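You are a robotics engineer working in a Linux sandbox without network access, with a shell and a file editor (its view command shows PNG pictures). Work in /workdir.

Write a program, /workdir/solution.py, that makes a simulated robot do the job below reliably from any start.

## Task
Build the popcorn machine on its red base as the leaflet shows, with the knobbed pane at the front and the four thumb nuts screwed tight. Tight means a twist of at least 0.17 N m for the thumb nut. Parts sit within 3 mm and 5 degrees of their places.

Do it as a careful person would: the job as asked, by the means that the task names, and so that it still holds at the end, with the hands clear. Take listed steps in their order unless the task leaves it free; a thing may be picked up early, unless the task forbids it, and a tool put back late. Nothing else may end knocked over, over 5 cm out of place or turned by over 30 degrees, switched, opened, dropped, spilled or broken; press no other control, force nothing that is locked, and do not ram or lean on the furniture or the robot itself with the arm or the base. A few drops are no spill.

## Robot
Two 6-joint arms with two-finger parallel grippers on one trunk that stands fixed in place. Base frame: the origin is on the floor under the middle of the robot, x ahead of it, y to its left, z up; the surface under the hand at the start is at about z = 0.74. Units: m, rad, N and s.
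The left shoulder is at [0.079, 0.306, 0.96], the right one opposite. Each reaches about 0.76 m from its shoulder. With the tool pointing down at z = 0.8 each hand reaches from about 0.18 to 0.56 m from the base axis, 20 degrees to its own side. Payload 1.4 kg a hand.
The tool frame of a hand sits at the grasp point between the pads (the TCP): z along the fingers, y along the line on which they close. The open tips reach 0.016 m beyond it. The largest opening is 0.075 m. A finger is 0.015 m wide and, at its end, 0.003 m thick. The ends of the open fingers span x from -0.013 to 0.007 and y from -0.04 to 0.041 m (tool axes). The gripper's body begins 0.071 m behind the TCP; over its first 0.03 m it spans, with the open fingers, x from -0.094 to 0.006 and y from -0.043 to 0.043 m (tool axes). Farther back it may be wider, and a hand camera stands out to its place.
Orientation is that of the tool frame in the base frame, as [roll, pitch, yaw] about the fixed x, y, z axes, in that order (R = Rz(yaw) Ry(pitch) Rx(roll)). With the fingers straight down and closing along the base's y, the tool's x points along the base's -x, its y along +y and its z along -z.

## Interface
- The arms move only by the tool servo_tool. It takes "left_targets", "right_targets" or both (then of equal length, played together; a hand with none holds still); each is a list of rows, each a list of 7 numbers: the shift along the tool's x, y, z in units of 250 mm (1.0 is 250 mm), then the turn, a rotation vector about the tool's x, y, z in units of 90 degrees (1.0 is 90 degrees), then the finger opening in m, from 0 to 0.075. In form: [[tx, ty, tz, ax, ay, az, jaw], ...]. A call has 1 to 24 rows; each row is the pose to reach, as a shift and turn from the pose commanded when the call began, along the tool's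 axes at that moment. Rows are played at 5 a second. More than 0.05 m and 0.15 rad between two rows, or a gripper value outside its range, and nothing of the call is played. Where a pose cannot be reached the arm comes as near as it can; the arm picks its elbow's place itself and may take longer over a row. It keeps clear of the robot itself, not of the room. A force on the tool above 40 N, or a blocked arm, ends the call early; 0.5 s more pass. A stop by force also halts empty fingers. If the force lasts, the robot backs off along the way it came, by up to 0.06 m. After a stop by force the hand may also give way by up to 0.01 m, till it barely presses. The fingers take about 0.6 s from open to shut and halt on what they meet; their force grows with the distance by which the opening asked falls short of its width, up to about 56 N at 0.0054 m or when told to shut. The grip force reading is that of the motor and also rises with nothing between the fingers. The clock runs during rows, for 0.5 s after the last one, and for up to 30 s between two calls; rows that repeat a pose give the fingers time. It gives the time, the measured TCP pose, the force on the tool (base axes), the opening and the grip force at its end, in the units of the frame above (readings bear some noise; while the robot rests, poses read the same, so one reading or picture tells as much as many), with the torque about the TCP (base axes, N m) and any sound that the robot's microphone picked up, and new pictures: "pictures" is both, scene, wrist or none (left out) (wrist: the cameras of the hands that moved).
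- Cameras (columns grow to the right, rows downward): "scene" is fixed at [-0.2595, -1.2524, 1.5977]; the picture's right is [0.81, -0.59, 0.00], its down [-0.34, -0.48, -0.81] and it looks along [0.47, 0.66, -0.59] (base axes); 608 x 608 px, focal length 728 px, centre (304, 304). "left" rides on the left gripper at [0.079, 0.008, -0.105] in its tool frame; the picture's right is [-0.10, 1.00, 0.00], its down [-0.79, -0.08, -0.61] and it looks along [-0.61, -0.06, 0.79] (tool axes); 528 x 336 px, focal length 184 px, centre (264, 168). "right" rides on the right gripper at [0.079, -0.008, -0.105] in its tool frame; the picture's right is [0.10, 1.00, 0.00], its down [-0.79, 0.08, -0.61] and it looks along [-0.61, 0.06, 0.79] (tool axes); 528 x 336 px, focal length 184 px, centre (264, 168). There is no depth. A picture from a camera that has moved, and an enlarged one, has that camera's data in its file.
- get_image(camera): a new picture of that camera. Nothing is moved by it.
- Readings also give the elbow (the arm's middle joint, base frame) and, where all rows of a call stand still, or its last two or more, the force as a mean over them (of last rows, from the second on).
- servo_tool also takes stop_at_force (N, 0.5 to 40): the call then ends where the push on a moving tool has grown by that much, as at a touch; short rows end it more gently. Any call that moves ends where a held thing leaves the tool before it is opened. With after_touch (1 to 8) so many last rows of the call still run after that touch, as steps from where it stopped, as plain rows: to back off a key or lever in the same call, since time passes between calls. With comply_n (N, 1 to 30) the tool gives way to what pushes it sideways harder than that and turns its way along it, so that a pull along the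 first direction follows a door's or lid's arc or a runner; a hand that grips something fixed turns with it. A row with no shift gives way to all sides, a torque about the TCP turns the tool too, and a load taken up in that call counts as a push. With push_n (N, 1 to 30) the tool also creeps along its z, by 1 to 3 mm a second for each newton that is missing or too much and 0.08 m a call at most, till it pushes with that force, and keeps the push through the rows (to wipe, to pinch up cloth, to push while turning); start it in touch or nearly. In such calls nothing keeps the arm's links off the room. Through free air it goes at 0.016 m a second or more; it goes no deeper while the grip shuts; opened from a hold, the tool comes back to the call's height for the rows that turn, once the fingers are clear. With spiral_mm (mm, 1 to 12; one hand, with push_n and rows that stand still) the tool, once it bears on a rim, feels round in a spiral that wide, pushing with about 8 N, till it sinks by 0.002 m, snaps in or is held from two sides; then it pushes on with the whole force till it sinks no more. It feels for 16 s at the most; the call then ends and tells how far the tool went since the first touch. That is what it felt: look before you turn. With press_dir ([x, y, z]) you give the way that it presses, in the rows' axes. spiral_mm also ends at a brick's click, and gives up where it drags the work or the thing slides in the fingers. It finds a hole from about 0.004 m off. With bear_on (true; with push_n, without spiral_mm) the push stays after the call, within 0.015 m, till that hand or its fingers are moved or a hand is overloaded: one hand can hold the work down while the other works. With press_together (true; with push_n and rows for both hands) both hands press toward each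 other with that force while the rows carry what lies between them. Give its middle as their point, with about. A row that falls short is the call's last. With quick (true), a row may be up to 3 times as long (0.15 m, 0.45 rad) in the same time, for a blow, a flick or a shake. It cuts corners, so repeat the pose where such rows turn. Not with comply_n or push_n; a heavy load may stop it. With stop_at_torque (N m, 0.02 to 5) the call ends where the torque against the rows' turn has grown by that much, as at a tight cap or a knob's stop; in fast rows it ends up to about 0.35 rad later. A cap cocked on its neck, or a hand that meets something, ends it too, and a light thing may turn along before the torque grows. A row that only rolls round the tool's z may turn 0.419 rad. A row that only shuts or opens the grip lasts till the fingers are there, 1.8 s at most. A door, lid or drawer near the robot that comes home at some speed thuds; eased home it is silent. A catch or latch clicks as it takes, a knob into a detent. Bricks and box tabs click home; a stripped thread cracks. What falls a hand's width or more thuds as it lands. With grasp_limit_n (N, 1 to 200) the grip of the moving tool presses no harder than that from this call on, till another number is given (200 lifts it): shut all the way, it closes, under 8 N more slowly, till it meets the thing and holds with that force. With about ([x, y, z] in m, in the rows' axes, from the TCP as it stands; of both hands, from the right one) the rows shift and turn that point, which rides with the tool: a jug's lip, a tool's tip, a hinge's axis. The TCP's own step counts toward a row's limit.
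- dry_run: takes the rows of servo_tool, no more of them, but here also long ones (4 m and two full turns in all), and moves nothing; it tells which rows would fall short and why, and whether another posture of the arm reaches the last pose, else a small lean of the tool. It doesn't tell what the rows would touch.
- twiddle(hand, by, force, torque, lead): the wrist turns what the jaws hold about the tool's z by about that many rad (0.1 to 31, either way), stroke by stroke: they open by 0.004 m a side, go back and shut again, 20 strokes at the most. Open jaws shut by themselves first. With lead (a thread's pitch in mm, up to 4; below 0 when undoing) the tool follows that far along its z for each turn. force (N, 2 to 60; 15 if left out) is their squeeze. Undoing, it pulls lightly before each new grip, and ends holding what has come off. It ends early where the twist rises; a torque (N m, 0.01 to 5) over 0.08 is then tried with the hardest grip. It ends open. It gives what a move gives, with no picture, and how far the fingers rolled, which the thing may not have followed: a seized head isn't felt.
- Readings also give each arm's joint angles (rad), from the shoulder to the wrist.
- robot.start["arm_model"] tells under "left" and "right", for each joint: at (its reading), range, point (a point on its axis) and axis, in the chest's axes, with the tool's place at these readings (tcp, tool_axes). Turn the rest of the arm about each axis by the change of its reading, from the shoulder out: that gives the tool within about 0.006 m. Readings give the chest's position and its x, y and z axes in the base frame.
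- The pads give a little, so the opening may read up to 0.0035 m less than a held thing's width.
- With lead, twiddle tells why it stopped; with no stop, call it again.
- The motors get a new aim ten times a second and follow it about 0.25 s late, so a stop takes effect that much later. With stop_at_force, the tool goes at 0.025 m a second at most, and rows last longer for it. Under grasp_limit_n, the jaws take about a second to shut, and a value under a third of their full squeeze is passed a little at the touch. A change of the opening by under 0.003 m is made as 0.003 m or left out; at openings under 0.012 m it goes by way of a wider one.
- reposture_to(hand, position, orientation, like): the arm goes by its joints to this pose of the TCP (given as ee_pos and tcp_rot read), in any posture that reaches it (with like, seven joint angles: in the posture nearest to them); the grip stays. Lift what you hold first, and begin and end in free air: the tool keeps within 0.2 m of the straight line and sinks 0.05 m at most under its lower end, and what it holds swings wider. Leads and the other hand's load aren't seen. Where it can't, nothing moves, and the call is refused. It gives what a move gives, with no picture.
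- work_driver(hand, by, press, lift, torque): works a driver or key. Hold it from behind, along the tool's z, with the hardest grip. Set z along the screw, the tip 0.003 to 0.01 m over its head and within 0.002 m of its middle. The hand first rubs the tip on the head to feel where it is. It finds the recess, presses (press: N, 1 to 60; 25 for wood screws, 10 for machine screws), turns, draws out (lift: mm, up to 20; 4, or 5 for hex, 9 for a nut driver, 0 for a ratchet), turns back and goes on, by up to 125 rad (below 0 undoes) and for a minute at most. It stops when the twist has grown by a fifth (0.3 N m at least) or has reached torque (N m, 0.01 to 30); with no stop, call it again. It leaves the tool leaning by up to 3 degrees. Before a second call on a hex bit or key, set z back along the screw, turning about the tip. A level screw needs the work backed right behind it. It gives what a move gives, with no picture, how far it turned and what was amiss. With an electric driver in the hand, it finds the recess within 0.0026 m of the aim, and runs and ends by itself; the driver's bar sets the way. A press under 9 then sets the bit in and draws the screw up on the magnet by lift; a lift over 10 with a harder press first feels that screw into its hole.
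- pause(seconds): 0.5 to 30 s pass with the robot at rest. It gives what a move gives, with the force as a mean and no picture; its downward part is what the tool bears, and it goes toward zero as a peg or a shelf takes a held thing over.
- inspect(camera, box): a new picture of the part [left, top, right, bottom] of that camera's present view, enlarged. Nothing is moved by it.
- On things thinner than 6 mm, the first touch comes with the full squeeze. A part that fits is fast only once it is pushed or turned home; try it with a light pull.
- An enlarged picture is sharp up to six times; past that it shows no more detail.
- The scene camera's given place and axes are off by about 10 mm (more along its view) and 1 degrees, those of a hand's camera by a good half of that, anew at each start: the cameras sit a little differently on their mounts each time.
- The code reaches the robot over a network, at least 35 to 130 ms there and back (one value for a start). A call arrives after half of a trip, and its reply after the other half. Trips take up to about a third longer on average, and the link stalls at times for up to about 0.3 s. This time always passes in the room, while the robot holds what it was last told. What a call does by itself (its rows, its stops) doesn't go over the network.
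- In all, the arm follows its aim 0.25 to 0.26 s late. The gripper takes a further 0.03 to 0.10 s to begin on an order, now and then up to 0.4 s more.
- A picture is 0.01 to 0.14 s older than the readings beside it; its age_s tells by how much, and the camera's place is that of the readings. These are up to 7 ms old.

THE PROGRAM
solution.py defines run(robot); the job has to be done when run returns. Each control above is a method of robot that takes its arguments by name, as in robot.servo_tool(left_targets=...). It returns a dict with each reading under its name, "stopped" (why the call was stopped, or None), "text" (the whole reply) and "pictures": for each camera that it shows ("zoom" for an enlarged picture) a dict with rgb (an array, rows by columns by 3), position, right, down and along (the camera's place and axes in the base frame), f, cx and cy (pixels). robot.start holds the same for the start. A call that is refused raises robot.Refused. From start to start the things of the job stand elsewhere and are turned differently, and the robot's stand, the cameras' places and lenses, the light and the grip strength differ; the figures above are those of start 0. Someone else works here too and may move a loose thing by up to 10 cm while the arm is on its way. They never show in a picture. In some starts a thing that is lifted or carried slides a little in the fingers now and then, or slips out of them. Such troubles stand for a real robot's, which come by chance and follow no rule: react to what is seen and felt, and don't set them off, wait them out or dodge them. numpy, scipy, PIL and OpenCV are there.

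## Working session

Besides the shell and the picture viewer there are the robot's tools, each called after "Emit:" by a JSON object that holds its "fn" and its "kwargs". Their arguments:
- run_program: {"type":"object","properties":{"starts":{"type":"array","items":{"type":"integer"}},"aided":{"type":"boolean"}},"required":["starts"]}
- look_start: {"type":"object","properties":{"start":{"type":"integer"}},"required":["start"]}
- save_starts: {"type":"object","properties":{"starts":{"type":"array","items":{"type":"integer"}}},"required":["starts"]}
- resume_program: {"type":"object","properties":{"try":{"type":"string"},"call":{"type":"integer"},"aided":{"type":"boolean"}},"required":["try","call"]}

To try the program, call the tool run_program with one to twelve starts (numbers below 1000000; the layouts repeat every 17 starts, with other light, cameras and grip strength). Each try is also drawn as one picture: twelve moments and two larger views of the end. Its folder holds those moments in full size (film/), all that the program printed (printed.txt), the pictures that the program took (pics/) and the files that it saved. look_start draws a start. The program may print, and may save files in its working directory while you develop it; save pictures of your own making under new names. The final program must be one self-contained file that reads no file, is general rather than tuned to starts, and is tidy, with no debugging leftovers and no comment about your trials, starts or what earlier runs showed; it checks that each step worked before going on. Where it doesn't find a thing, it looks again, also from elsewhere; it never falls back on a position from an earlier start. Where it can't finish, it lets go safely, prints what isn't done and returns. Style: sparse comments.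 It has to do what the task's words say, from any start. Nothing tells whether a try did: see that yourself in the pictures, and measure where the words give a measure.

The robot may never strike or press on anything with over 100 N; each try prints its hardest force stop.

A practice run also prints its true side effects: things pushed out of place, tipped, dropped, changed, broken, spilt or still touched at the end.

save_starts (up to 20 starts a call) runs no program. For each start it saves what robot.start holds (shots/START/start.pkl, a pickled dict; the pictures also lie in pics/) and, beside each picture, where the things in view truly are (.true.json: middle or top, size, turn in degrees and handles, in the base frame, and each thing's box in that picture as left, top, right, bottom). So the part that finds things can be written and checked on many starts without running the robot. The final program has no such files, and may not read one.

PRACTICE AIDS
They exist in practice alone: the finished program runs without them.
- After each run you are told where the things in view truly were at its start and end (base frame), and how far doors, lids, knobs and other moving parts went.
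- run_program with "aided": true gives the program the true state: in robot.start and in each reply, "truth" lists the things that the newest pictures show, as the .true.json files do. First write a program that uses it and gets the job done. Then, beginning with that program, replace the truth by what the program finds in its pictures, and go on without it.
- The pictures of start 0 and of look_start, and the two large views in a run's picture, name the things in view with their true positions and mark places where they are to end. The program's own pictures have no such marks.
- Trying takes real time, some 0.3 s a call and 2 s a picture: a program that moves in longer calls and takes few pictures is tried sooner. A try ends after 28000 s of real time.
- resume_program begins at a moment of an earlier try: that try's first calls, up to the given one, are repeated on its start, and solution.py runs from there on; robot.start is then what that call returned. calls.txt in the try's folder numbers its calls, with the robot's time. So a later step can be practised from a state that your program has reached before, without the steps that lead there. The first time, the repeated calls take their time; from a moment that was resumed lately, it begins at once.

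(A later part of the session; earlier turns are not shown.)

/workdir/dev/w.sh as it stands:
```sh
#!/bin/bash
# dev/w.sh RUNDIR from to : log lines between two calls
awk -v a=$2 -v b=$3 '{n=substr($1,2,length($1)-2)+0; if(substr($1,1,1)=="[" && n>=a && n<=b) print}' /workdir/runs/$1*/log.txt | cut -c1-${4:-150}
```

```bash
cd /workdir && cat src/74_handling.py
```

```text
# ---------------------------------------------------------------- looking, picking up and putting down

STEADY = spread_of(3, 4)
NUDGED = spread_of((6, 6, 2), (6, 6, 80))
GRIPPED = spread_of((4, 0.8, 4), (12, 80, 12))
LIFT, BACK = 0.04, 0.055


def up(height):
    return pose(np.asarray(height)[..., None] * Z)


def spun(angle):
    return upright((0, 0, 0), angle)


def turned(T, period):
    """All poses that are as good as T for a shape with this symmetry."""
    return T @ spun(np.arange(0, 2 * PI - 1e-6, period or PI / 12))


def around(point, size):
    return point + grid(*[(-size, size)] * 3).T


def in_hand(thing):
    """Where a held thing is expected, centred and square between the pads, and how far it may be from there."""
    hand, pinch = thing.carrier.pose(), thing.local @ thing.grip
    T = hand @ pose(-pinch[1, 3] * Y) @ about(pinch[:3, 3], np.cross(pinch[:3, 1], Y)) @ thing.local
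    carry = lever(T[:3, 3] - hand[:3, 3]) @ np.kron(np.eye(2), hand[:3, :3])
    return T, carry @ GRIPPED @ carry.T + spread_of(0, (0, 0, 150 * (thing.name == 'stirrer')))


def slips(thing):
    """Poses to which a held thing may have slid or swung between the pads."""
    hand = thing.carrier.pose()
    return [up(-drop) @ about(hand[:3, 3], swing * hand[:3, 1]) @ in_hand(thing)[0]
            for swing in (0, 0.2, -0.2, 0.45, -0.45) for drop in (0.008, 0.016, 0.024, 0.034) if drop < thing.shape.hull[:, 2].max() / 2]


def edge_on(thing, eyes):
    """How much too flat an angle these eyes have on a plate, to make it out."""
    ways = unit(apply(inv(thing.pose()), eyes) - thing.shape.hull.mean(0))
    return (0.55 - abs(ways[..., 1])).clip(0) * bool(thing.kind and thing.kind.passable)


def cheapest(costs, count):
    return np.unravel_index(np.argsort(costs, None)[:min(count, np.isfinite(costs).sum())], costs.shape)


def taking(T, grips):
    at = T @ grips
    return np.stack([at @ up(-BACK), at @ up(-BACK / 2), at, up(LIFT) @ at], -3)


def giving(T, grips, depth):
    at = T @ grips
    return np.stack([up(depth + 0.02) @ at, up(depth / 2) @ at, at, at @ up(-0.035)], -3)


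class Handling(Scene):
    """Looks at single parts, picks them up and lets them go."""

    def match(self, views, prior, spread, others=()):
        """The best fit near the prior, or else near other poses; None if the pictures do not show the thing."""
        best, bar = None, -1
        starts = [prior, prior, *nudge(prior, self.random.multivariate_normal(np.zeros(6), spread, 3)), *others]
        for k, T in enumerate(starts):
            found = fit(views, T, spread, 50) if k else fit(views, T, spread / 4, 20)
            worth = merit(found, prior if k < 5 else T, spread) - 0.04 * (k > 0) - 0.04 * (k >= 5)
            if worth > bar and found[1] > 0.38 and colour_match(views[0], found[0]) > 0.1:
                best, bar = found, worth
            if k and best and best[1] > 0.62:
                break
        seen(views, (best or found)[0], prior, best[1] if best else 0)
        return best

    def blind(self, arm, thing):
        return edge_on(thing, (arm.pose() @ arm.mount)[:3, 3]) > 0.33

    def look(self, arm, thing, spread=NUDGED):
        """Move the thing's estimate to where the arm's camera shows it; False if it does not."""
        if self.blind(arm, thing):
            return False
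        pictures, prior, others = [arm.close_up(thing.points(0.015))], thing.pose(), ()
        if isinstance(thing.carrier, Arm):
            prior, spread = in_hand(thing)
            spread, others = spread + (arm is not thing.carrier) * 2 * STEADY, slips(thing)
        found = self.match(self.views(thing.shape, pictures, thing), prior, spread, others)
        if found:
            thing.put(found[0], thing.carrier)
        return bool(found)

    def view(self, arm, thing, points, distance=0.24, across=0 * Z, ahead=()):
        """Take the camera to where it looks down on points of a thing, across a given line and out of the other arm's way."""
        draw, target, screens = self.random.uniform, points.mean(0), self.screens(arm, thing)
        pitch, far = draw(-0.4, 1.0, 3000), draw(0.95, 2.0, 3000) ** 2
        T = viewpoints(arm, target, far * distance, bearing(arm, target) + draw(-1.2, 1.2, 3000), pitch, draw(-0.8, 0.8, 3000))
        q, eyes = arm.joints(T)[0], (T @ arm.mount)[:, :3, 3]
        costs = 0.5 * (self.effort(arm, T[:, None]) + pitch) + 0.2 * norm(q - arm.q, axis=1) + 1.5 * far
        costs += 2 * (unit(eyes - target) @ across) ** 2 + 6 * edge_on(thing, eyes + thing.points().mean(0) - target)
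        (ranked,), best = cheapest(costs, 3000), []
        while len(ranked) and len(best) < 60:
            some, ranked = ranked[:100], ranked[100:]
            balls = arm.balls(q[some], arm.jaw)
            room = np.min([self.apart(arm, *balls, theirs) for theirs in (self.other(arm).q, *ahead)], 0)
            best += list(some[(self.clearance(arm, q[some], arm.jaw) > 0.035) & (room > 0.055)])
        if not best:
            raise Trouble('no view for the %s arm' % arm.name)
        hidden = np.array([1 - unhidden(points, eye, screens).mean() for eye in eyes[best]])
        k = np.argmin(costs[best] + 3 * hidden + draw(0, self.doubt, len(best)))
        log('view', arm.name, *(round(float(v[k]), 2) for v in (far[best] * distance, pitch[best], hidden, edge_on(thing, eyes[best]))))
        self.travel(arm, q[best[k]])

    def effort(self, arm, tools):
        """How awkward each run of tool poses is; infinite if out of reach."""
        q, room = arm.joints(tools)
        room = room.min(-1)
        return np.where(room > 0.03, 0.05 / room.clip(0.01) + 0.08 * (q[..., 4:] ** 2).sum(-1).mean(-1), np.inf)

    def crowding(self, arm, tools, jaw, skip=(), extra=()):
        """A cost for each run of tool poses that passes close to things; infinite if the hand would touch."""
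        q, least = arm.joints(tools)[0], np.zeros(0)
        if len(q):
            least = self.clearance(arm, q.reshape(-1, 6), jaw, skip, partner=False, extra=extra).reshape(q.shape[:-1]).min(-1)
        return np.where(least > 0.0002, 0.002 / (least.clip(0) + 0.003), np.inf)

    def grasp(self, arm, thing, grip):
        """Close the hand on a thing, with the tool at this pose in the thing's frame."""
        kind = thing.kind
        arm.jaw = kind.opening
        near = inv(grip) @ up(0.018) @ grip if thing is self.base else up(-0.018)
        stages = (up(-BACK), NUDGED), (near, STEADY + NUDGED / 16)
        if kind.passable:
            self.view(arm, thing, thing.points()[::6], 0.2)
            if not self.look(arm, thing, NUDGED + spread_of(0, 15)):
                raise Lost(thing)
        self.travel(arm, arm.joints(thing.pose() @ grip @ up(-BACK))[0])
        for standoff, spread in stages:
            arm.reach(thing.pose() @ grip @ standoff, 0.004)
            if kind.passable:
                continue
            before = thing.pose()
            if not self.look(arm, thing, spread):
                arm.line(before @ grip @ up(-BACK))
                raise Lost(thing)
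            if norm(diff(thing.pose() @ grip, before @ grip)[:3]) > 0.003:
                arm.reach(thing.pose() @ grip @ standoff, 0.004)
        arm.reach(thing.pose() @ grip, 0.0025, 0.006)
        arm.grip(0, 6, grasp_limit_n=kind.squeeze)
        log('gap', thing.name, round(arm.gap * 1000, 1))
        if not kind.least < arm.gap < kind.width + 0.004:
            arm.grip(kind.opening)
            arm.line(arm.pose() @ up(-BACK))
            raise Lost(thing)
        thing.put(thing.pose(), arm)
        thing.grip, arm.held = grip, thing
        thing.put(in_hand(thing)[0], arm)

    def check_hold(self, arm):
        """See how the thing lies in the hand; True if it has shifted there."""
        thing, before = arm.held, arm.held.pose()
        self.look(arm, thing)
        return norm(diff(thing.pose(), before)[:3]) > 0.005

    def pick(self, arm, thing, grip, lift=LIFT):
        """Grasp a thing and lift it; where it sticks fast, it is let go again."""
        self.rest(self.other(arm))
        if arm.held is thing:
            return
        carrier = thing.carrier
        self.grasp(arm, thing, grip)
        thing.home = thing.pose()
        for _ in range(3):
            try:
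                arm.reach(up(lift) @ thing.home @ inv(thing.local), 0.005)
            except Trouble:
                if not arm.held or (thing.pose() - thing.home)[2, 3] > 0.025:
                    raise
                arm.line(thing.home @ inv(thing.local), 0.004)
                self.let_go(arm, carrier)
                raise Lost(thing)
            if not self.check_hold(arm):
                break

    def let_go(self, arm, carrier=None):
        thing = arm.held
        if thing.carrier is arm:
            thing.put(thing.pose(), carrier)
        arm.held, arm.sag = None, 0 * arm.sag
        arm.send([arm.q] * 4, arm.gap + 0.01)
        arm.line(arm.pose() @ up(-0.035))

    def set_down(self, arm, T):
        thing = arm.held
        self.travel(arm, arm.joints(up(LIFT) @ T @ inv(thing.local))[0])
        self.check_hold(arm)
        arm.reach(up(0.01) @ T @ inv(thing.local), 0.003)
        arm.line(up(-0.002) @ T @ inv(thing.local), 0.004, force=-1.5 * Z, at=thing.local[:3, 3])
        self.let_go(arm)
        thing.put(pose((thing.pose() - T)[:3, 3] * (1, 1, 0)) @ T)
```

```bash
cd /workdir && cat src/76_moving.py
```

```text
# ---------------------------------------------------------------- bringing things within reach

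TRAIL = 0.19
TUMBLERS = ('nut', 'cup')


def ball_gap(first, second):
    return (cdist(first[0], second[0]) - first[1][:, None] - second[1]).min()


@functools.cache
def hand_gaps(kind):
    """Least distance between the hands, for each pair of a left and a right grip on the same thing."""
    left, right = hand_balls(kind.opening, 1), hand_balls(kind.opening, -1)
    theirs = apply(kind.grips, right[:, :3]).reshape(-1, 3)
    return np.array([((cdist(mine, theirs) - left[:, 3:]).min(0).reshape(-1, len(right)) - right[:, 3]).min(1)
                     for mine in apply(kind.grips, left[:, :3])])


class Moving(Handling):
    """Chooses grips, passes parts from hand to hand and draws heavy things nearer."""

    drags = 0

    def brushed(self):
        """Loose things that the fingers may push aside to get at a fallen part, once gentler ways have failed."""
        return [nut for nut in self.named('nut') if not nut.fitted and self.doubt > 0.3]

    def take_costs(self, arm, thing, wanted=0.0):
        """For each grip, the cost of taking the thing from where it is."""
        kind = thing.kind
        if isinstance(thing.carrier, Arm):
            apart = norm(diff(kind.grips, inv(thing.local)) * (1, 1, 1, 0.1, 0.1, 0.1), axis=1)
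            return np.where((apart == apart.min()) & (arm is thing.carrier), 0, np.inf)
        runs = taking(thing.pose(), kind.grips)
        costs = self.effort(arm, runs) + kind.costs + self.random.uniform(0, self.doubt, len(runs))
        usable = np.isfinite(costs + wanted)
        costs[usable] += self.crowding(arm, runs[usable, :3], kind.opening, [thing] * (thing is self.base) + self.brushed() * int(thing.lies()))
        return costs

    def give_costs(self, thing, goals, depth, wanted=0.0):
        """For each grip, the cost of fitting the thing with the right hand, and the best of the goals."""
        kind = thing.kind
        runs = giving(self.base.pose() @ goals[:, None], kind.grips, depth)
        rough = self.effort(self.right, runs) + kind.costs
        costs = np.full(rough.shape, np.inf)
        best = cheapest(rough + wanted, 600)
        for k in set(best[0]):
            mine = best[1][best[0] == k]
            ghost, jaw = Thing(thing.name, thing.shape, goals[k], self.base), kind.width + 0.01
            costs[k, mine] = rough[k, mine] + np.maximum(self.crowding(self.right, runs[k, mine, :2], jaw, [thing]),
                                                         self.crowding(self.right, runs[k, mine, 2:], jaw, [thing], [ghost]))
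        return costs.min(0), goals[costs.argmin(0)]

    def fetch(self, thing, goals, depth, dislike=0.0):
        """Get the thing into the right hand, held so that it can be fitted; gives the goal to use."""
        kind, right = thing.kind, self.right
        if thing.lies() and thing.name in TUMBLERS:
            self.turn_over(thing)
            raise Lost(thing)
        for relays in range(3):
            take = self.take_costs(right, thing)
            give, goal = self.give_costs(thing, goals, depth, take + dislike)
            give = give + dislike
            cost, grips, meetings = (take + give).min(), [(take + give).argmin()], []
            log('direct', thing.name, cost.round(2))
            if cost > 1.6 + relays + self.doubt + 9 * (thing.carrier is self.base):
                ideal, ideal_goal = self.give_costs(thing, goals, depth, dislike)
                ideal = ideal + dislike
                plan = self.plan_passes(thing, take, ideal) if kind.passable else self.plan_relay(thing, ideal)
                if not plan and thing.lies() and kind.falls:
                    plan = self.plan_relay(thing, np.where((kind.costs > 1) & (kind.grips[:, 2, 2] < -0.45), 0, np.inf), rest=kind.falls[0])
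                if plan and plan[0] < cost + 0.6:
                    if not kind.passable:
                        self.relay(thing, *plan[1:])
                        continue
                    (cost, grips, meetings), goal = plan, ideal_goal
            if not np.isfinite(cost):
                break
            lift = depth + 0.02 if thing.carrier is self.base else LIFT
            self.pick(self.left if len(meetings) == 1 else right, thing, kind.grips[grips[0]], lift)
            for grip, meeting in zip(grips[1:], meetings):
                self.hand_over(thing, meeting, kind.grips[grip])
            return goal[grips[-1]]
        raise Trouble('the %s could not be brought within reach' % thing.name)

    def plan_passes(self, thing, take_right, give):
        """Cost, grips and meeting poses for getting a thing to the right hand by way of the left."""
        kind, arms = thing.kind, (self.left, self.right)
        x, y, z, yaw, roll = grid((0.33, 0.42), (-0.02, 0.07), (0.23, 0.3), degrees(0, 340, 20), (-PI / 2, 0, PI / 2))
        meetings = pose(np.c_[x, y, self.table + z], turn(2, yaw) @ turn(0, roll)) @ up(-kind.level / 2)
        points = apply(meetings, thing.shape.hull)
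        meetings = meetings[np.min([other.distance(points).min(1) for other in self.things if other is not thing], 0) > 0.035]
        left, right = (np.float32(self.effort(arm, taking(meetings[:, None], kind.grips)[..., (0, 2), :, :])) for arm in arms)
        gaps, take_left, checked = hand_gaps(kind), self.take_costs(self.left, thing), {}
        pairs = np.array([(column[:, None] + right).min(0) for column in left.T]) + kind.costs[:, None]
        pairs = 0.5 * pairs + np.where(gaps > 0.01, (0.006 + 0.02 * self.doubt) / gaps.clip(0.001), np.inf)

        def meet(i, j):
            for m in cheapest(left[:, i] + right[:, j], 25)[0]:
                angles = [arm.joints(run[:3])[0] for arm, run in zip(arms, taking(meetings[m], kind.grips[[i, j]]))]
                balls = [[arm.balls(q, kind.opening) for q in run] for arm, run in zip(arms, angles)]
                if (min(ball_gap(balls[0][a], balls[1][b]) for a, b in ((2, 2), (2, 1), (1, 2), (2, 0), (0, 2))) > 0.01
                        and min(self.clearance(arm, q, kind.opening, [thing], partner=False).min() for arm, q in zip(arms, angles)) > 0.025):
                    return meetings[m]
            pairs[i, j] = np.inf

        for _ in range(60):
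            second_hand = (pairs + take_right).min(1) + 0.5
            total = np.minimum(take_left, second_hand)[:, None] + pairs + give
            i, j = np.unravel_index(total.argmin(), total.shape)
            if not np.isfinite(total[i, j]):
                break
            steps = [(i, (pairs[i] + take_right).argmin())] * int(second_hand[i] < take_left[i]) + [(i, j)]
            checked.update({pair: meet(*pair) for pair in steps if pair not in checked})
            if all(checked[pair] is not None for pair in steps):
                log('pass', total[i, j].round(2), [(round(gaps[p] * 1000), checked[p][:3, 3] * 1000, kind.grips[p[0]][:3, 3] * 1000, kind.grips[p[0]][:3, 2], kind.grips[p[1]][:3, 3] * 1000, kind.grips[p[1]][:3, 2]) for p in steps])
                return total[i, j], [pair[1] for pair in steps[:-1]] + [i, j], [checked[pair] for pair in steps]
        return None

    def hand_over(self, thing, meeting, grip):
        giver = thing.carrier
        taker = self.other(giver)
        self.travel(giver, giver.joints(meeting @ inv(thing.local))[0])
        giver.reach(meeting @ inv(thing.local), 0.005)
        self.grasp(taker, thing, grip)
        self.let_go(giver)
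        self.rest(giver)

    def free_places(self, thing, radius, keep_off=()):
        """Places on the table, near the right arm, with room for a thing; and the room to spare."""
        draw = self.random.uniform
        points = np.c_[draw(self.table_edge + radius + 0.01, 0.62, 6000), draw(-0.7, 0.15, 6000), [self.table + 0.01] * 6000]
        room = np.min([other.distance(points) for other in (*self.things, *keep_off) if other is not thing], 0) - radius
        (free,) = cheapest(np.where(room > 0.014, draw(size=6000), np.inf), 1500)
        return points[free] - 0.01 * Z, room[free]

    def turn_over(self, thing):
        """Pinch a toppled part across its axis, tip it toward upright as far as the hand can, and let it settle."""
        kind, T, draw, plans = thing.kind, thing.pose(), self.random, []
        pinch = apply(T, (kind.level - 0.005) * Z)
        takes = tool(pinch, *grid(degrees(0, 355, 5), np.radians((-28, -20, -10, 0, 10, 20, 35, 40, 44)))) @ up(-0.0115)
        grips = inv(thing.local)[None] if isinstance(thing.carrier, Arm) else inv(T) @ takes[abs(takes[:, :3, 1] @ T[:3, 2]) < 0.1 + 0.2 * self.doubt]
        places, room = self.free_places(thing, 0.02)
        for arm in [thing.carrier] if isinstance(thing.carrier, Arm) else (self.right, self.left):
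            runs = taking(T, grips)
            take = np.zeros(1) if arm.held is thing else self.effort(arm, runs)
            usable = np.isfinite(take) & (arm.held is not thing)
            take[usable] += 0.1 * self.crowding(arm, runs[usable, :3], kind.opening, self.brushed())
            k = draw.choice(np.argsort(take)[:max(np.isfinite(take).sum(), 1)], 20000)
            at = draw.integers(len(places), size=len(k))
            ends = tool(places[at], draw.uniform(-PI, PI, len(k)), draw.choice((-0.66, -0.6, -0.4, 0.6, 0.76, 0.82), len(k)))
            ends = ends @ inv(grips[k])
            ends = up(self.table + 0.004 - apply(ends, thing.shape.hull)[..., 2].min(1)) @ ends
            costs = take[k] + 9 * np.arccos(ends[:, 2, 2]).clip(0.45) + 0.07 / room[at] + self.effort(arm, taking(ends, grips[k])[:, ::2])
            plans += [(costs[j] + 0.1 * self.crowding(arm, taking(ends[j], grips[k[j]])[None], kind.opening, [thing])[0], arm, grips[k[j]], ends[j])
                      for j in cheapest(costs, 150)[0]]
        cost, *plan = min(plans, key=lambda plan: plan[0], default=[np.inf])
        if cost == np.inf:
            raise Lost(thing)
        log('turn over', plan[0].name, round(cost, 2), *np.degrees(np.arccos([T[2, 2], plan[2][2, 2], -(T @ plan[1])[2, 2], -(plan[2] @ plan[1])[2, 2]])).round(), plan[2][:3, 3] * 1000)
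        self.relay(thing, *plan)
        thing.dropped = True

    def plan_relay(self, thing, give, keep_off=(), rest=np.eye(4)):
        """Cost, arm, grip and free place for setting a thing down where the right hand can take it well."""
        kind, draw, plans = thing.kind, self.random.uniform, []
        places, room = self.free_places(thing, norm(apply(rest, thing.shape.hull)[:, :2], axis=1).max(), keep_off)
        spots = upright(places, draw(-PI, PI, len(places))) @ rest
        (seconds,) = cheapest(give + draw(0, 0.15, len(give)), 24)
        onward = (self.effort(self.right, taking(spots[:, None], kind.grips[seconds])[..., 2:, :, :]) + give[seconds]).min(1, initial=np.inf)
        spots, rough = spots[np.isfinite(onward)], (onward + 0.01 / room.clip(0, 0.05))[np.isfinite(onward)]
        for arm in (self.right, self.left):
            take = self.take_costs(arm, thing)
            (firsts,) = cheapest(take + draw(0, 0.15, len(take)), 16)
            runs = taking(spots[:, None], kind.grips[firsts])
            costs = self.effort(arm, runs[..., ::2, :, :]) + take[firsts] + rough[:, None]
            for s, k in zip(*cheapest(costs, 60)):
                plans.append((costs[s, k] + self.crowding(arm, runs[s, k:k + 1], kind.opening, [thing])[0], arm, kind.grips[firsts[k]], spots[s]))
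        for cost, arm, grip, spot in sorted(plans, key=lambda plan: plan[0])[:30]:
            runs, ghost = taking(spot, kind.grips[seconds]), Thing(thing.name, thing.shape, spot)
            if np.isfinite(cost + (self.effort(self.right, runs) + self.crowding(self.right, runs[:, :3], kind.opening, [thing], [ghost, *keep_off])).min()):
                log('relay', thing.name, arm.name, cost.round(2), spot[:3, 3] * 1000, grip[:3, 3] * 1000, grip[:3, 2])
                return cost, arm, grip, spot
        return None

    def relay(self, thing, arm, grip, spot):
        self.pick(arm, thing, grip)
        self.set_down(arm, spot)

    def keep_in_reach(self, thing, goal, depth):
        """Move a part early if the frame, once it stands, would bar the way to it."""
        kind, frame = thing.kind, Thing('frame', Shape().block(184, 154, 0, 150), np.eye(4), self.base)
        runs = taking(thing.pose(), kind.grips)
        if min((self.effort(arm, runs) + self.crowding(arm, runs, kind.opening, [thing], [frame])).min() for arm in (self.left, self.right)) > 0.5:
            ways = [*self.lane()[::2], *(pane.pose()[:2, 3] for pane in self.things if pane.kind and pane.kind.passable)]
            ways = [Thing('way', Shape().drum(160, 0, 160, 11), pose((*at, self.table))) for at in ways]
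            plan = self.plan_relay(thing, self.give_costs(thing, turned(goal, thing.shape.period), depth)[0], [frame, *ways])
            if plan:
                self.relay(thing, *plan[1:])

    def misplacement(self, T):
        """How far a pose of the base is from those at which the right arm can do all the work; under 1 will do."""
        offset = T[..., :2, 3] - shoulder(-1)[:2]
        askew = abs(wrap(yaw_of(T) - np.arctan2(offset[..., 1], offset[..., 0])))
        lane = norm(T[..., None, :2, 3] - self.lane(), axis=-1).min(-1, initial=1)
        return np.max([abs(abs(askew - PI / 2) - PI / 4) / 0.2, 0.75 * (askew < PI / 2), abs(norm(offset, axis=-1) - 0.345) / 0.05,
                       (self.table_edge + 0.115 - T[..., 0, 3]) / 0.045, (0.21 - lane) / 0.04], 0)

    def lane(self):
        """Places that the right arm has to pass to take panes that the left cannot reach."""
        points = np.zeros((0, 2))
        for thing in self.things:
            if thing.kind and thing.kind.passable and thing.carrier is None:
                runs = taking(thing.pose(), thing.kind.grips)
                if self.effort(self.left, runs).min() > 1:
                    wrist = apply(runs[self.effort(self.right, runs).argmin(), 0], -TIP)
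                    points = np.r_[points, np.linspace(shoulder(-1), wrist, 20)[:, :2]]
        return points

    def plan_drag(self, count=4000, steps=24):
        """A grip on the base, and the poses through which it trails behind the hand."""
        base, arm, draw = self.base, self.right, self.random.uniform
        riders = [thing for thing in self.things if thing is base or thing.carrier is base]
        take = self.take_costs(arm, base)
        if not np.isfinite(take).any():
            raise Trouble('the base is out of reach')
        chosen = self.random.choice(cheapest(take, 12)[0], count)
        grips = base.kind.grips[chosen]
        hitch = grips[:, :3, 3] * (1, 1, 0)
        length, swing = draw(0.03, 0.45, count), np.linspace(draw(-1.7, 1.7, count), draw(-1.7, 1.7, count), steps).T
        yaw = yaw_of(base.pose()) + np.c_[0 * length, np.cumsum(np.sin(swing), 1) * length[:, None] / steps / TRAIL]
        way = yaw[:, :-1] + np.arctan2(hitch[:, 1], hitch[:, 0])[:, None] + swing
        walked = np.cumsum(np.dstack([np.cos(way), np.sin(way), 0 * way]), 1) * length[:, None, None] / steps
        hand = apply(base.pose(), hitch)[:, None] + np.concatenate([0 * walked[:, :1], walked], 1)
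        paths = upright(hand, yaw) @ pose(-hitch)[:, None]
        costs = 1.5 * self.misplacement(paths[:, -1]).clip(0.25) + length + 0.2 * (swing ** 2).mean(1) + 0.5 * take[chosen]
        (best,) = cheapest(costs, 150)
        paths, grips, costs = paths[best], grips[best], costs[best]
        costs += 0.5 * self.effort(arm, paths[:, ::3] @ grips[:, None]) + 20 * (self.table_edge + 0.07 - paths[..., 0, 3].min(1)).clip(0)
        loose = [thing for thing in self.things if thing.name in ('nut', 'cup', 'stirrer', 'lid') and thing not in riders]
        gaps = {thing: self.footprint_gap(paths, thing) for thing in self.things if thing not in riders}
        for thing, gap in gaps.items():
            costs += 0.25 * (gap < 0.025) if thing in loose else (0.025 - gap[:]).clip(0) * 30 + 3 * (gap < min(0.004, self.footprint_gap(paths[:1, :1], thing)[0] - 0.001))
        (best,) = cheapest(costs, 25)
        runs = paths[best, ::4] @ grips[best, None]
        lead = pose(0.05 * unit((runs[:, -1] - runs[:, -2])[:, :3, 3])) @ runs[:, -1]
        costs = costs[best] + 0.5 * self.crowding(arm, runs, 0.008, riders + loose)
        costs += np.minimum(self.crowding(arm, lead[:, None], 0.008, self.things), 0.6)
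        if not np.isfinite(costs).any():
            raise Trouble('no way was found to draw the base nearer')
        k = best[costs.argmin()]
        log('drag plan', costs.min().round(2), paths[k, -1][:3, 3] * 1000, self.misplacement(paths[k, -1]), [(t.name, (g[k] * 1000).round()) for t, g in gaps.items() if g[k] < 0.03])
        return grips[k], paths[k], [thing for thing in loose if gaps[thing][k] < 0.025]

    def footprint_gap(self, paths, thing):
        """For each path of the base, how near it comes to the thing, seen from above."""
        points = np.unique((thing.points()[::6, :2] / 0.004).round(), axis=0) * 0.004
        local = abs(apply(inv(paths[:, ::2]), np.c_[points, 0 * points[:, 0]])[..., :2]) - (0.098, 0.089)
        return (norm(local.clip(0), axis=-1) + local.max(-1).clip(None, 0)).min((1, 2))

    def drag(self, grip, path):
        """Pinch the wall of a socket, take part of the weight and draw the base along."""
        arm, base, at = self.right, self.base, 0.012 * Z
        self.grasp(arm, base, grip)
        tools = up(0.002) @ path @ inv(path[0]) @ arm.pose()
        along = np.r_[0, np.cumsum(norm(np.diff(tools[:, :3, 3], axis=0), axis=1))]
        pull, done = np.zeros(3), 0
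        for stroke in range(int(along[-1] / 0.015) + 8):
            done += norm(tools[done:done + 12, :2, 3] - arm.pose()[:2, 3], axis=1).argmin()
            twist = diff(arm.pose(), tools[done])[5]
            log('drag', done, pull, (diff(arm.pose(), tools[done]) * 1000), arm.gap)
            if along[-1] - along[done] < 0.004 or abs(twist) > 0.2 or arm.gap < 0.004:
                break
            pull = arm.force(at) * (1, 1, 0)
            pull = pull * min(1, 17 / (norm(pull) + 1e-6)) + Z * min(4 + 3 * stroke, 9)
            ahead = np.searchsorted(along, along[done] + 0.022).clip(0, len(along) - 1)
            if not arm.steer(between(tools[done], tools[ahead], 5), pull, at):
                break
        arm.steer([arm.pose()] * 4, pull * np.linspace(0.75, 0, 4)[:, None], at)
        T = base.pose()
        self.let_go(arm)
        base.put(upright((*T[:2, 3], path[0, 2, 3]), yaw_of(T)))

    def bring_base(self):
        while self.misplacement(self.base.pose()) > 1 + 0.04 * self.drags:
            if self.drags > 15:
                raise Trouble('the base could not be drawn nearer')
            self.drags += 1
            grip, path, in_the_way = self.plan_drag()
            for thing in in_the_way:
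                plan = self.plan_relay(thing, thing.kind.costs, [Thing('way', Shape().block(230, 210, -50, 0), T) for T in path[::4]])
                if plan:
                    self.relay(thing, *plan[1:])
            self.drag(grip, path)
            self.view(self.right, self.base, self.base.points(), 0.26)
            if not self.look(self.right, self.base, 4 * NUDGED):
                raise Lost(self.base)
            log('base', self.base.pose()[:3, 3] * 1000, self.misplacement(self.base.pose()), diff(self.base.pose(), path[-1]) * 1000)
```

```bash
cd /workdir && cat src/80_job.py; cat src/50_world.py
```

```text
# ---------------------------------------------------------------- the job

ATTEMPTS = 8


class Job(Screwing):
    def seat(self, goal, depth):
        """Fit the held part at its goal, which lies this far below where it first meets its seat."""
        thing, rim = self.right.held, up(depth) @ goal
        self.approach(rim, depth)
        for attempt in range(4):
            if thing.name == 'post':
                started = self.tuck(rim, attempt)
            elif thing.kind.passable:
                started = self.slot(rim, thing.shape.hull[:, 0].max(), min(0.008, depth / 3), (-1) ** attempt)
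            else:
                aside = 0.0025 * (attempt > 0) * turn(2, 2.1 * attempt + 5 * self.doubt) @ X
                over = up(-0.004) @ self.hover(pose(aside + 0.004 * Z) @ rim)
                started = not self.mates or self.settle(over, 0.003)
            if started and self.sink(pose(self.lean(goal[:3, 3]) * (thing.name != 'roof')) @ goal, 1 if thing.kind.level > 0.06 else 4):
                return
            self.bear(between(self.where(), up(0.008) @ rim, 4 + int(depth / 0.01)))
        raise Trouble('the %s did not go in' % thing.name)

    def misfit(self, thing, goal):
        """How far a part on the base is from its goal; under 1 will do."""
        middle = thing.shape.hull[:, 2].max() / 2 * Z
        shift = (apply(thing.local, middle) - apply(goal, middle) - self.lean(apply(goal, middle))) @ goal[:3, :3]
        askew = wrap(yaw_of(inv(goal) @ thing.local), thing.shape.period) if thing.shape.period and thing.name != 'stirrer' else 0
        play = (7, 4.5) if thing.kind.passable else {'lid': 2.7, 'nut': 7}.get(thing.name, 4.5)
        return max(norm(shift[:2] / play) / MM, shift[2] / (0.003 if self.mates or thing.name == 'post' else 0.002), -shift[2] / 0.005,
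                   norm(thing.local[:2, 2]) / 0.09, abs(askew) / (0.2 if thing.name == 'post' else 0.07))

    def sits(self, thing, goal):
        """Whether a part has come to rest at its goal; before saying no, both cameras look again from new places."""
        for again in (False, True):
            for arm in (self.right, self.left) * again:
                self.rest(self.left)
                self.view(arm, thing, thing.points()[::6], 0.2)
            try:
                self.sight(thing)
            except Lost:
                if again:
                    raise
                continue
            log('PLACED', thing.name, diff(thing.local, goal) * 1000, round(self.misfit(thing, goal), 2))
            if self.misfit(thing, goal) < 1:
                return True
        return False

    def install(self, thing, goal, depth):
        if thing.name == 'nut':
            if thing.carrier is not self.base or not thing.turns or norm(diff(thing.local, goal)[:2]) > 0.008:
                self.fetch(thing, turned(up(0.005) @ goal, 0), depth, self.stroke_costs(goal))
                self.start_nut(goal, depth)
            self.tighten(thing, goal)
        elif thing.carrier is not self.base or self.misfit(thing, goal) > 1:
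            goal = self.fetch(thing, turned(goal, thing.shape.period), depth)
            self.seat(goal, depth)
            self.let_go(self.right, self.base)
        if thing.turns < RUN_DOWN and not self.sits(thing, goal):
            raise Trouble('the %s does not sit right' % thing.name)
        thing.fitted, thing.goal = True, goal
        thing.local = pose((thing.local - goal)[:3, 3] * (1, 1, 0) * (thing.name in ('roof', 'nut'))) @ goal
        self.rest(self.left)

    def back_off(self):
        for arm in sorted((self.left, self.right), key=lambda arm: bool(arm.held)):
            for _ in range(6 if arm.held else 2):
                if self.clearance(arm, arm.q, arm.gap, load=arm.held and (arm.held, arm.held.local))[0] > 0.012:
                    break
                arm.line(up(0.03) @ arm.pose() if arm.held else arm.pose() @ up(-0.03))

    def nearest_first(self, place):
        return sorted((self.left, self.right), key=lambda arm: norm(place - shoulder(arm.side)))

    def confirm(self, thing, T):
        """Take a close look at a loose thing that may be at T, and see how it lies; False if it is not there."""
        before = thing.carrier, thing.local
        thing.put(T)
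        for arm in self.nearest_first(T[:3, 3]):
            try:
                self.view(arm, thing, thing.points()[::6], 0.16)
            except Trouble:
                continue
            picture = arm.close_up(thing.points(0.025))
            shot('posture_%d' % Spy.n, picture)
            score, seen_at = Survey(self, [picture]).locate(thing)
            if score > 0.25 and thing.distance(apply(seen_at, thing.shape.hull)).min() < 0.005:
                thing.put(seen_at)
                return True
            self.rest(arm)
            break
        thing.carrier, thing.local = before
        return False

    def search(self, thing):
        """Look for a thing where it was, then round about there, then all over the table."""
        place, pictures, wrong = thing.pose()[:3, 3], [], []
        if thing.carrier is None:
            place = np.r_[place[:2], self.table]
        arms = self.nearest_first(place)
        for arm in arms:
            self.rest(arm)
            arm.jaw = arm.jaw if arm.held else OPEN
        for arm in arms:
            try:
                self.view(arm, thing, around(place + 0.05 * Z, 0.03), 0.28)
            except Trouble:
                continue
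            pictures.append(arm.close_up(around(place, 0.13)))
            shot('lost_%d' % Spy.n, pictures[-1])
            shown = self.look(arm, thing, 2 * NUDGED)
            self.rest(arm)
            if shown and thing.name in TUMBLERS and thing.carrier is None:
                self.confirm(thing, thing.pose())
            if shown:
                return
        for shift in (None, 0, 0.15):
            for arm in arms * (shift is not None):
                pictures += self.sweep(arm, shift)
                self.rest(arm)
            for _ in range(2):
                score, T = Survey(self, pictures).locate(thing, wrong)
                if score > 0.25 and T[2, 2] > 0.9 and thing.name not in TUMBLERS:
                    return thing.put(T)
                if score < 0.07 or not thing.kind.falls:
                    break
                if self.confirm(thing, T):
                    return
                wrong.append(Thing('wrong place', thing.shape, T))
        raise Trouble('the %s was not found again' % thing.name)

    def refind(self, thing):
        if isinstance(thing.carrier, Arm):
            self.travel(thing.carrier, thing.carrier.joints(up(0.02) @ thing.carrier.pose())[0])
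            return
        if thing.dropped:
            below = upright((*thing.pose()[:2, 3], self.table + thing.kind.floor), yaw_of(thing.pose()))
            thing.local, thing.dropped = thing.home if norm((below - thing.home)[:2, 3]) < 0.02 else below, False
        self.search(thing)

    def persist(self, action, *arguments):
        """Carry a step through, getting clear and looking again whenever it fails."""
        lost = None
        for attempt in range(ATTEMPTS):
            self.doubt = min(0.2 * attempt, 0.8)
            try:
                if attempt:
                    self.back_off()
                if lost:
                    self.refind(lost)
                    lost = None
                return action(*arguments)
            except (Trouble, ValueError, IndexError, self.right.robot.Refused) as trouble:
                log('TROUBLE', trouble, where_from(self))
                print('Setback:', trouble)
                lost, last = getattr(trouble, 'thing', lost), trouble
        raise Trouble(last)

    def steps(self):
        """The leaflet's steps: part, its place on the base (mm), its turn, and how deep it goes in (mm)."""
        for name, z, depth in (('pan', -4, 58.5), ('heater', -0.8, 55), ('pot', 20.5, 34), ('stirrer', 24.6, 30), ('lid', 64.5, 4)):
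            if min(self.take_costs(arm, self.named(name)[0]).min() for arm in (self.left, self.right)) == np.inf:
                self.persist(self.bring_base)
            yield name, (0, 0, z), 0, depth
        self.persist(self.bring_base)
        self.persist(self.keep_in_reach, self.named('roof')[0], up(0.13), 0.017)
        sockets = sorted(SOCKETS, key=lambda at: -norm(apply(self.base.pose(), np.r_[at, 0] * MM) - shoulder(-1)))
        yield from (('post', (*at, -27), 0, 27) for at in sockets)
        yield from (('narrow pane', (way * sockets[0][0], 0, 0), PI / 2, 130) for way in (1, -1))
        yield from (('wide pane', (0, 65, 0), 0, 130), ('knobbed pane', (0, -65, 0), 0, 130), ('roof', (0, 0, 130), 0, 17))
        yield from (('nut', (*at, 138), 0, 9) for at in sockets)
        yield from (('cup', (0, 36, 119.7), 0, 18.3), ('sign', (0, -10, 143), 0, 15))

    def step(self, name, at, yaw, depth):
        thing = min((thing for thing in self.named(name) if not thing.fitted),
                    key=lambda thing: (name == 'nut' and min(self.take_costs(self.right, thing).min(), self.take_costs(self.left, thing).min() + 1),
                                       thing.pose()[0, 3]))
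        goal = upright(np.array(at) * MM, yaw)
        self.mates = [mate for mate in self.things if mate.fitted and mate.name in WOBBLE
                      and mate.distance(apply(self.base.pose() @ goal, thing.shape.hull)).min() < 0.011]
        if name == 'nut':
            self.mates = [*self.named('roof'), Thing('stud', stud_shape(), goal, self.base)]
        self.persist(self.install, thing, goal, depth * MM)

    def put_back(self, arm):
        """Set a held thing down where it was taken, or failing that on whatever is below it."""
        if arm.held and self.doubt < 0.3:
            self.rest(self.other(arm))
            self.set_down(arm, arm.held.home)
        elif arm.held:
            arm.line(up(self.table - arm.held.points()[:, 2].min()) @ arm.pose(), 0.005, stop_at_force=8)
            self.let_go(arm)

    def withdraw(self):
        """Put down whatever is still held and take both hands away."""
        for action in (self.put_back, self.rest):
            for arm in (self.left, self.right):
                try:
                    self.persist(action, arm)
                except Trouble as trouble:
                    print('While withdrawing:', trouble)


def run(robot):
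    job = Job(robot)
    try:
        job.learn()
        for step in job.steps():
            job.step(*step)
    except Trouble as trouble:
        print('Stopped:', trouble)
    job.withdraw()
    left = [thing.name for thing in job.things if thing.kind and not thing.fitted and thing.name != 'base']
    print('Not done: ' + (', '.join(left) or 'everything') if left or not job.named('nut') else 'The popcorn machine is built.')
# ---------------------------------------------------------------- things and free paths

class Thing:
    """A part, whose pose is kept relative to what carries it: the table, a hand or the base."""

    def __init__(self, name, shape, T, carrier=None):
        self.name, self.shape, self.carrier, self.local = name, shape, carrier, T
        self.kind, self.grip, self.goal, self.home = None, None, T, T
        self.fitted = self.dropped = False
        self.turns = 0.0

    def pose(self):
        return self.local if self.carrier is None else self.carrier.pose() @ self.local

    def put(self, T, carrier=None):
        self.carrier, self.local = carrier, T if carrier is None else inv(carrier.pose()) @ T

    def lies(self):
        return (self.home if isinstance(self.carrier, Arm) else self.pose())[2, 2] < 0.6

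    def foot(self):
        return self.shape.hull[self.shape.hull[:, 2] < 0.006]

    def points(self, margin=0.0):
        return (apply(self.pose(), self.shape.hull)[:, None] + np.r_[np.eye(3), -np.eye(3)] * margin).reshape(-1, 3)

    def distance(self, points, T=None, within=0.1):
        local = apply(inv(self.pose() if T is None else T), points.reshape(-1, 3))
        hull = self.shape.hull
        out = norm(np.maximum(np.maximum(hull.min(0) - local, local - hull.max(0)), 0), axis=1)
        near = out < within
        out[near] = np.maximum(self.shape.distance(local[near]), np.where(out[near] > 0, out[near], -1))
        return out.reshape(points.shape[:-1])


BODY = [Thing('crossbar', Shape().block(310, 860, 760, 852), np.eye(4)), Thing('mast', Shape().drum(70, 852, 70, 1600, (-40, 0)), np.eye(4))]
BODY += [Thing('shoulder', Shape().drum(110, 852, 110, 1010, (60, 300 * side)), np.eye(4)) for side in (-1, 1)]


class World:
    def __init__(self, robot):
        self.left, self.right = Arm(robot, 'left'), Arm(robot, 'right')
        self.table, self.things, self.mates, self.doubt = 0.74, [], [], 0.0
        self.random = np.random.default_rng(0)

    def other(self, arm):
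        return self.left if arm is self.right else self.right

    def clearance(self, arm, q, jaw, skip=(), load=None, partner=True, extra=()):
        """Least distance from the arm, and from a load (thing, pose in the tool), to everything else."""
        q = np.atleast_2d(q)
        centres, radii = arm.balls(q, jaw)
        own = np.arange(len(radii)) >= len(radii) - len(ARM_BALLS)
        if load:
            points = apply(arm.pose(q) @ load[1], load[0].shape.hull)
            centres = np.concatenate([centres, points], 1)
            radii, own = np.r_[radii, np.zeros(points.shape[1])], np.r_[own, np.zeros(points.shape[1], bool)]
            skip = (*skip, load[0])
        least = (centres[..., 2] - radii).min(1) - self.table
        for part in BODY:
            least = np.minimum(least, (part.distance(centres[:, ~own]) - (radii + 0.012 * (radii != CAMERA * MM))[~own]).min(1))
        for thing in (*self.things, *extra):
            if thing not in skip:
                least = np.minimum(least, (thing.distance(centres) - radii).min(1))
        return np.minimum(least, self.apart(arm, centres, radii + 0.018 * own, self.other(arm).q) - 0.005) if partner else least

    def apart(self, arm, centres, radii, q):
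        """How far sets of spheres are from the other arm at these joint angles."""
        other, least = self.other(arm), np.full(len(centres), 0.15)
        theirs, sizes = other.balls(q, other.gap)
        sizes[-len(ARM_BALLS):] += 0.018
        near = norm(centres[:, ::4, None] - theirs[::4], axis=-1).min((1, 2)) < 0.3
        least[near] = (norm(centres[near, :, None] - theirs, axis=-1) - radii[:, None] - sizes).min((1, 2), initial=1)
        return least

    def route(self, arm, goal, margin=0.025):
        """Joint waypoints to the goal through free air, by growing a tree from either end."""
        load, jaw, draw = arm.held and (arm.held, arm.held.local), max(arm.gap, arm.jaw), self.random
        ends = np.array([arm.q, goal])
        at_ends = self.clearance(arm, ends, jaw, load=load)

        def span(a, b):
            return norm((a - b) * (0.45, 0.4, 0.35, 0.22, 0.18, 0.13), axis=-1)

        def advance(a, b):
            """The share of the way from a to b that is free."""
            shares = np.linspace(0, 1, 3 + int(span(a, b) / 0.012))
            for stride in (4, 1):
                q = a + shares[::stride, None] * (b - a)
                need = np.minimum(margin, (at_ends - 0.002 + 6 * margin * span(q[:, None], ends)).min(1))
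                blocked = np.flatnonzero(self.clearance(arm, q, jaw, load=load) < need)
                shares = shares[:max(blocked[0] * stride - 1, 1)] if len(blocked) else shares
            return shares[-1]

        def grow(tree, target):
            path = min(tree, key=lambda path: span(path[-1], target))
            share = advance(path[-1], target)
            if share == 1 or share * span(path[-1], target) > 0.02:
                tree.append(path + [path[-1] + share * (target - path[-1])])
            return share == 1

        trees = [[arm.q]], [[goal]]
        if advance(*ends) == 1:
            return [goal]
        for k in range(160):
            mine, scatter = trees[k % 2], min(0.1 + k / 120, 0.6)
            if k % 4 < 2:
                lift, back = ((0, 0.05), (0.06, 0), (0.04, 0.04), (0.12, 0), (0, 0.1), (0.12, 0.05))[k // 4 % 6]
                T = arm.pose(mine[draw.integers(len(mine))][-1])
                target = arm.joints(pose(lift * Z) @ T @ pose(-back * Z))[0]
            else:
                target = arm.q + draw.random() * (goal - arm.q) + scatter * draw.normal((0, -1, 0, -1, 0, 0))
            grow(mine, target.clip(np.maximum(LOW + 0.06, (-9, -9, 0.5, -9, -9, -9)), HIGH - 0.06))
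            if grow(trees[1 - k % 2], mine[-1][-1]):
                rest, path = trees[0][-1] + trees[1][-1][-2::-1], []
                while len(rest) > 1:
                    rest = next((rest[j:] for j in range(len(rest) - 1, 1, -1) if advance(rest[0], rest[j]) == 1), rest[1:])
                    path.append(rest[0])
                return path
        if margin > 0.008:
            return self.route(arm, goal, margin / 2)
        raise Trouble('no free way for the %s arm' % arm.name)

    def travel(self, arm, goal):
        if not arm.glide(self.route(arm, goal), 0.7 if arm.held else 1.0):
            raise Trouble('the %s arm was stopped on its way' % arm.name)

    def screens(self, arm, *things):
        """What may hide these things from the arm's camera, apart from its own hand."""
        out = [(other.shape, other.pose(), 0.001) for other in self.things if other not in things and len(other.shape.lines)]
        return out + [(hand_solids(self.other(arm).gap), self.other(arm).pose(), 0.003)]

    def views(self, shape, pictures, *things):
        return [(shape, picture, hand_screen(picture, 0.0015) + self.screens(picture.arm, *things)) for picture in pictures]
```

```bash
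cd /workdir && dev/w.sh 035_start42 760 840 220 | head -90
```

```text
[760]   sunk 0 [  2.1  -4.9  91.5 -15.5 -11.2  -0.2]
[761]   sunk 0 [  1.3  -4.5  56.3 -17.7  -6.6  -2.8]
[762]   sunk 0 [  0.7  -3.5  23.6 -16.2  -7.4  -4.3]
[763]   sunk 0 [ 0.6 -0.9  0.5 -2.8  5.4 -1.8]
[764]   sunk 1 [ 1.  -0.1  0.7 -2.1  0.3 -6.2]
[768]    fit 0768_310 base/r 0.93 0.50 [-0.6 -0.2 -0.3  0.   0.  -0.5]
[768]    fit 0768_311 post/r 0.67 0.69 [-0.3  0.5  0.8  4.6  6.5 -0.4]
[768]    fit 0768_312 post/r 0.48 0.17 [  0.    0.4  -0.  -11.5 -10.6 -22.6]
[770]    fit 0770_313 base/l 0.47 0.99 [ 3.1 -1.5  0.2  0.9 -0.7 -1.6]
[770]    fit 0770_314 post/l 0.71 0.73 [  0.5   0.5   0.8  -5.4 -11.4   4.3]
[770]    fit 0770_315 post/l 0.67 0.73 [0.5 0.8 0.5 3.7 3.7 1.2]
[770]    fit 0770_316 narrow pane/l 0.71 0.75 [ 0.2  0.3  0.2 -3.4 -0.2 -1.4]
[770]    sight [-0.3 -0.4 -0.2  3.2  3.1 -1.1] [ 0.3  0.3  0.2 -3.9  0.3 -1.3] [ 3.1  0.4  1.7 -0.9 -6.  -0.1]
[770]    leans [array([-1. , -1.1]), array([-0.5,  0.1])]
[770] PLACED narrow pane [ 0.1 -0.2  1.   5.  -2.5 -6.4] 0.34
[772] CHECKPOINT 10 time 1186
[773] TRUTH 10 [('pan', [1.0, -1.0, 6.0], 0), ('heater', [-1.0, -1.0, 10.0], 0), ('pot', [1.0, 1.0, 45.0], 0), ('stirrer', [-4.0, -7.0, 42.0], 0), ('lid', [-0.0, 1.0, 78.0], 0), ('post', [-80.0, 65.0, 59.0], 0), ('post',
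[773] STEP 11 ('wide pane',) wall 1549 cpu 194 sim 1186
[773] direct wide pane inf
[773] pass 2.88 [(29, array([330. , -20. , 904.1]), array([-20.7,   0. , 119. ]), array([ 0.9,  0. , -0.3]), array([ 41.3,   0. , 119. ]), array([-0.6,  0. , -0.8]))]
[774] view left 0.21 0.7 0.17 0.0
[776]    fit 0776_317 wide pane/l 0.41 0.87 [-2.7  5.3 -2.8  9.2 -2.7  3. ]
[782]   HELD [-4.9  0.5 -5.4  1.2 24.   1.8] [  1.1 -16.4  35.  -50.1   2.9 -25.3] [  6.6  -7.6  68.  -48.3  10.2 -24.4] 3
[783] CHECKPOINT trouble_0783 time 1207
[783] TROUBLE the left arm is held back persist>install>fetch>pick>pick>grasp>reach:795
[784] direct wide pane inf
[784] pass 3.05 [(28, array([330. , -20. , 904.1]), array([-41.3,   0. , 119. ]), array([ 0.9,  0. , -0.5]), array([ 20.7,   0. , 119. ]), array([-0.8,  0. , -0.6]))]
[784] view left 0.23 0.55 0.25 0.0
[786]    fit 0786_318 wide pane/l 0.49 0.99 [ 1.   0.3  0.4  0.4  1.  -0.8]
[790]   HELD [-11.1   1.1 -15.3   3.   61.6  -1.9] [  4.2 -45.   35.  -62.6   6.2 -16.9] [ 10.7 -51.9  88.1 -46.5   2.2 -11.7] 2
[791] CHECKPOINT trouble_0791 time 1222
[791] TROUBLE the left arm is held back persist>install>fetch>pick>pick>grasp>reach:795
[791] direct wide pane inf
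[791] pass 3.28 [(49, array([330. , -20. , 904.1]), array([-41.3,   0. , 119. ]), array([ 0.9,  0. , -0.3]), array([ 41.3,   0. , 119. ]), array([-0.6,  0. , -0.8]))]
[791] view left 0.21 0.48 0.19 0.0
[793]    fit 0793_319 wide pane/l 0.50 1.00 [ 0.4 -0.6  0.7 -1.4  0.9 -0.8]
[797]   HELD [ -9.    0.3 -17.1   0.1  57.4   2.3] [ -0.1 -45.   35.  -62.7   6.4 -25.9] [ -5.2 -53.6 102.2 -67.2   7.7 -24.1] 1
[798] CHECKPOINT trouble_0798 time 1238
[798] TROUBLE the left arm is held back persist>install>fetch>pick>pick>grasp>reach:795
[798] direct wide pane inf
[798] pass 3.64 [(38, array([330. , -20. , 904.1]), array([-64.,   0.,  70.]), array([ 0.7,  0. , -0.7]), array([ 20.7,   0. , 119. ]), array([-0.8,  0. , -0.6]))]
[798] view left 0.23 0.64 0.17 0.0
[800]    fit 0800_320 wide pane/l 0.49 0.99 [-0.4  2.6 -0.5  1.  -0.4  1.4]
[804]   HELD [-12.7   3.3 -14.5   7.7  64.6   0.7] [  0.4 -42.3  35.  -63.6   6.3 -12.8] [  3.8 -43.9  73.4 -42.2  12.3  -8.9] 2
[805] CHECKPOINT trouble_0805 time 1252
[805] TROUBLE the left arm is held back persist>install>fetch>pick>pick>grasp>reach:795
[806] direct wide pane inf
[806] pass 3.53 [(49, array([330. , -20. , 904.1]), array([-41.3,   0. , 119. ]), array([ 0.9,  0. , -0.3]), array([ 41.3,   0. , 119. ]), array([-0.6,  0. , -0.8]))]
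[806] view left 0.23 0.68 0.19 0.0
[808]    fit 0808_321 wide pane/l 0.48 0.87 [-1.6 -2.2 -0.4  3.3 -0.9  3.4]
[813]   HELD [-3.8  1.  -8.6  0.2 25.1  2.8] [  3.1 -45.   35.  -46.8   9.2 -21.8] [ 10.4 -53.4  69.  -48.2   9.7 -17.2] 3
[814] CHECKPOINT trouble_0814 time 1270
[814] TROUBLE the left arm is held back persist>install>fetch>pick>pick>grasp>reach:795
[815] direct wide pane inf
[815] pass 3.35 [(61, array([330. , -20. , 904.1]), array([-64.,   0.,  70.]), array([ 0.9,  0. , -0.5]), array([ 20.7,   0. , 119. ]), array([-0.8,  0. , -0.6]))]
[815] view left 0.24 0.6 0.25 0.0
[817]    fit 0817_322 wide pane/l 0.47 0.96 [ 1.4  0.3  0.3 -3.   2.2 -1.1]
[822]   HELD [-7.5  0.1 -8.2  2.  33.  -2.1] [  0.8 -41.3  35.  -52.5   6.8 -20.7] [  5.9 -28.4  71.7 -40.    5.8  -9.7] 2
[823] CHECKPOINT trouble_0823 time 1288
[823] TROUBLE the left arm is held back persist>install>fetch>pick>pick>grasp>reach:795
[823] direct wide pane inf
[823] pass 3.47 [(55, array([330. , -20. , 904.1]), array([-64.,   0.,  95.]), array([ 0.9,  0. , -0.5]), array([ 20.7,   0. , 119. ]), array([-0.8,  0. , -0.6]))]
[823] view left 0.22 0.52 0.19 0.0
[825]    fit 0825_323 wide pane/l 0.48 0.98 [-0.3 -0.1  0.   0.4 -0.1 -1.9]
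[828]   HELD [ -9.3   2.  -16.6   4.   47.7   0.1] [  0.8 -45.   35.  -58.1   9.1 -17.8] [  9.1 -56.1 103.5 -60.7  12.8  -4.7] 1
[829] CHECKPOINT trouble_0829 time 1302
[829] TROUBLE the left arm is held back persist>install>fetch>pick>pick>grasp>reach:795
[829] direct wide pane inf
[829] pass 3.5 [(61, array([330. , -20. , 904.1]), array([-64.,   0.,  70.]), array([ 0.9,  0. , -0.5]), array([ 20.7,   0. , 119. ]), array([-0.8,  0. , -0.6]))]
[829] view left 0.22 0.57 0.19 0.0
[831]    fit 0831_324 wide pane/l 0.46 0.98 [ 0.1 -0.6  0.6  0.5  0.9 -2. ]
[834]   HELD [-10.    0.7 -19.4   0.5  53.3   2. ] [  0.  -40.6  35.  -54.4   6.2 -21.2] [  1.  -42.7  98.5 -62.3   1.3 -16. ] 1
[835] CHECKPOINT trouble_0835 time 1316
[835] TROUBLE the left arm is held back persist>install>fetch>pick>pick>grasp>reach:795
[835] GAVE UP 11 the left arm is held back
[837] CHECKPOINT 11 time 1323
[838] TRUTH 11 [('pan', [1.0, -1.0, 6.0], 0), ('heater', [-1.0, -1.0, 10.0], 0), ('pot', [1.0, 1.0, 45.0], 0), ('stirrer', [-4.0, -7.0, 42.0], 0), ('lid', [-0.0, 1.0, 78.0], 0), ('post', [-80.0, 65.0, 59.0], 0), ('post',
[838] STEP 12 ('knobbed pane',) wall 1633 cpu 211 sim 1323
[838] direct knobbed pane 1.06
[838] view right 0.21 0.54 0.17 0.0
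[840]    fit 0840_325 knobbed pane/r 0.65 0.95 [-1.1  1.6  0.8  6.2  1.3  0.7]
```

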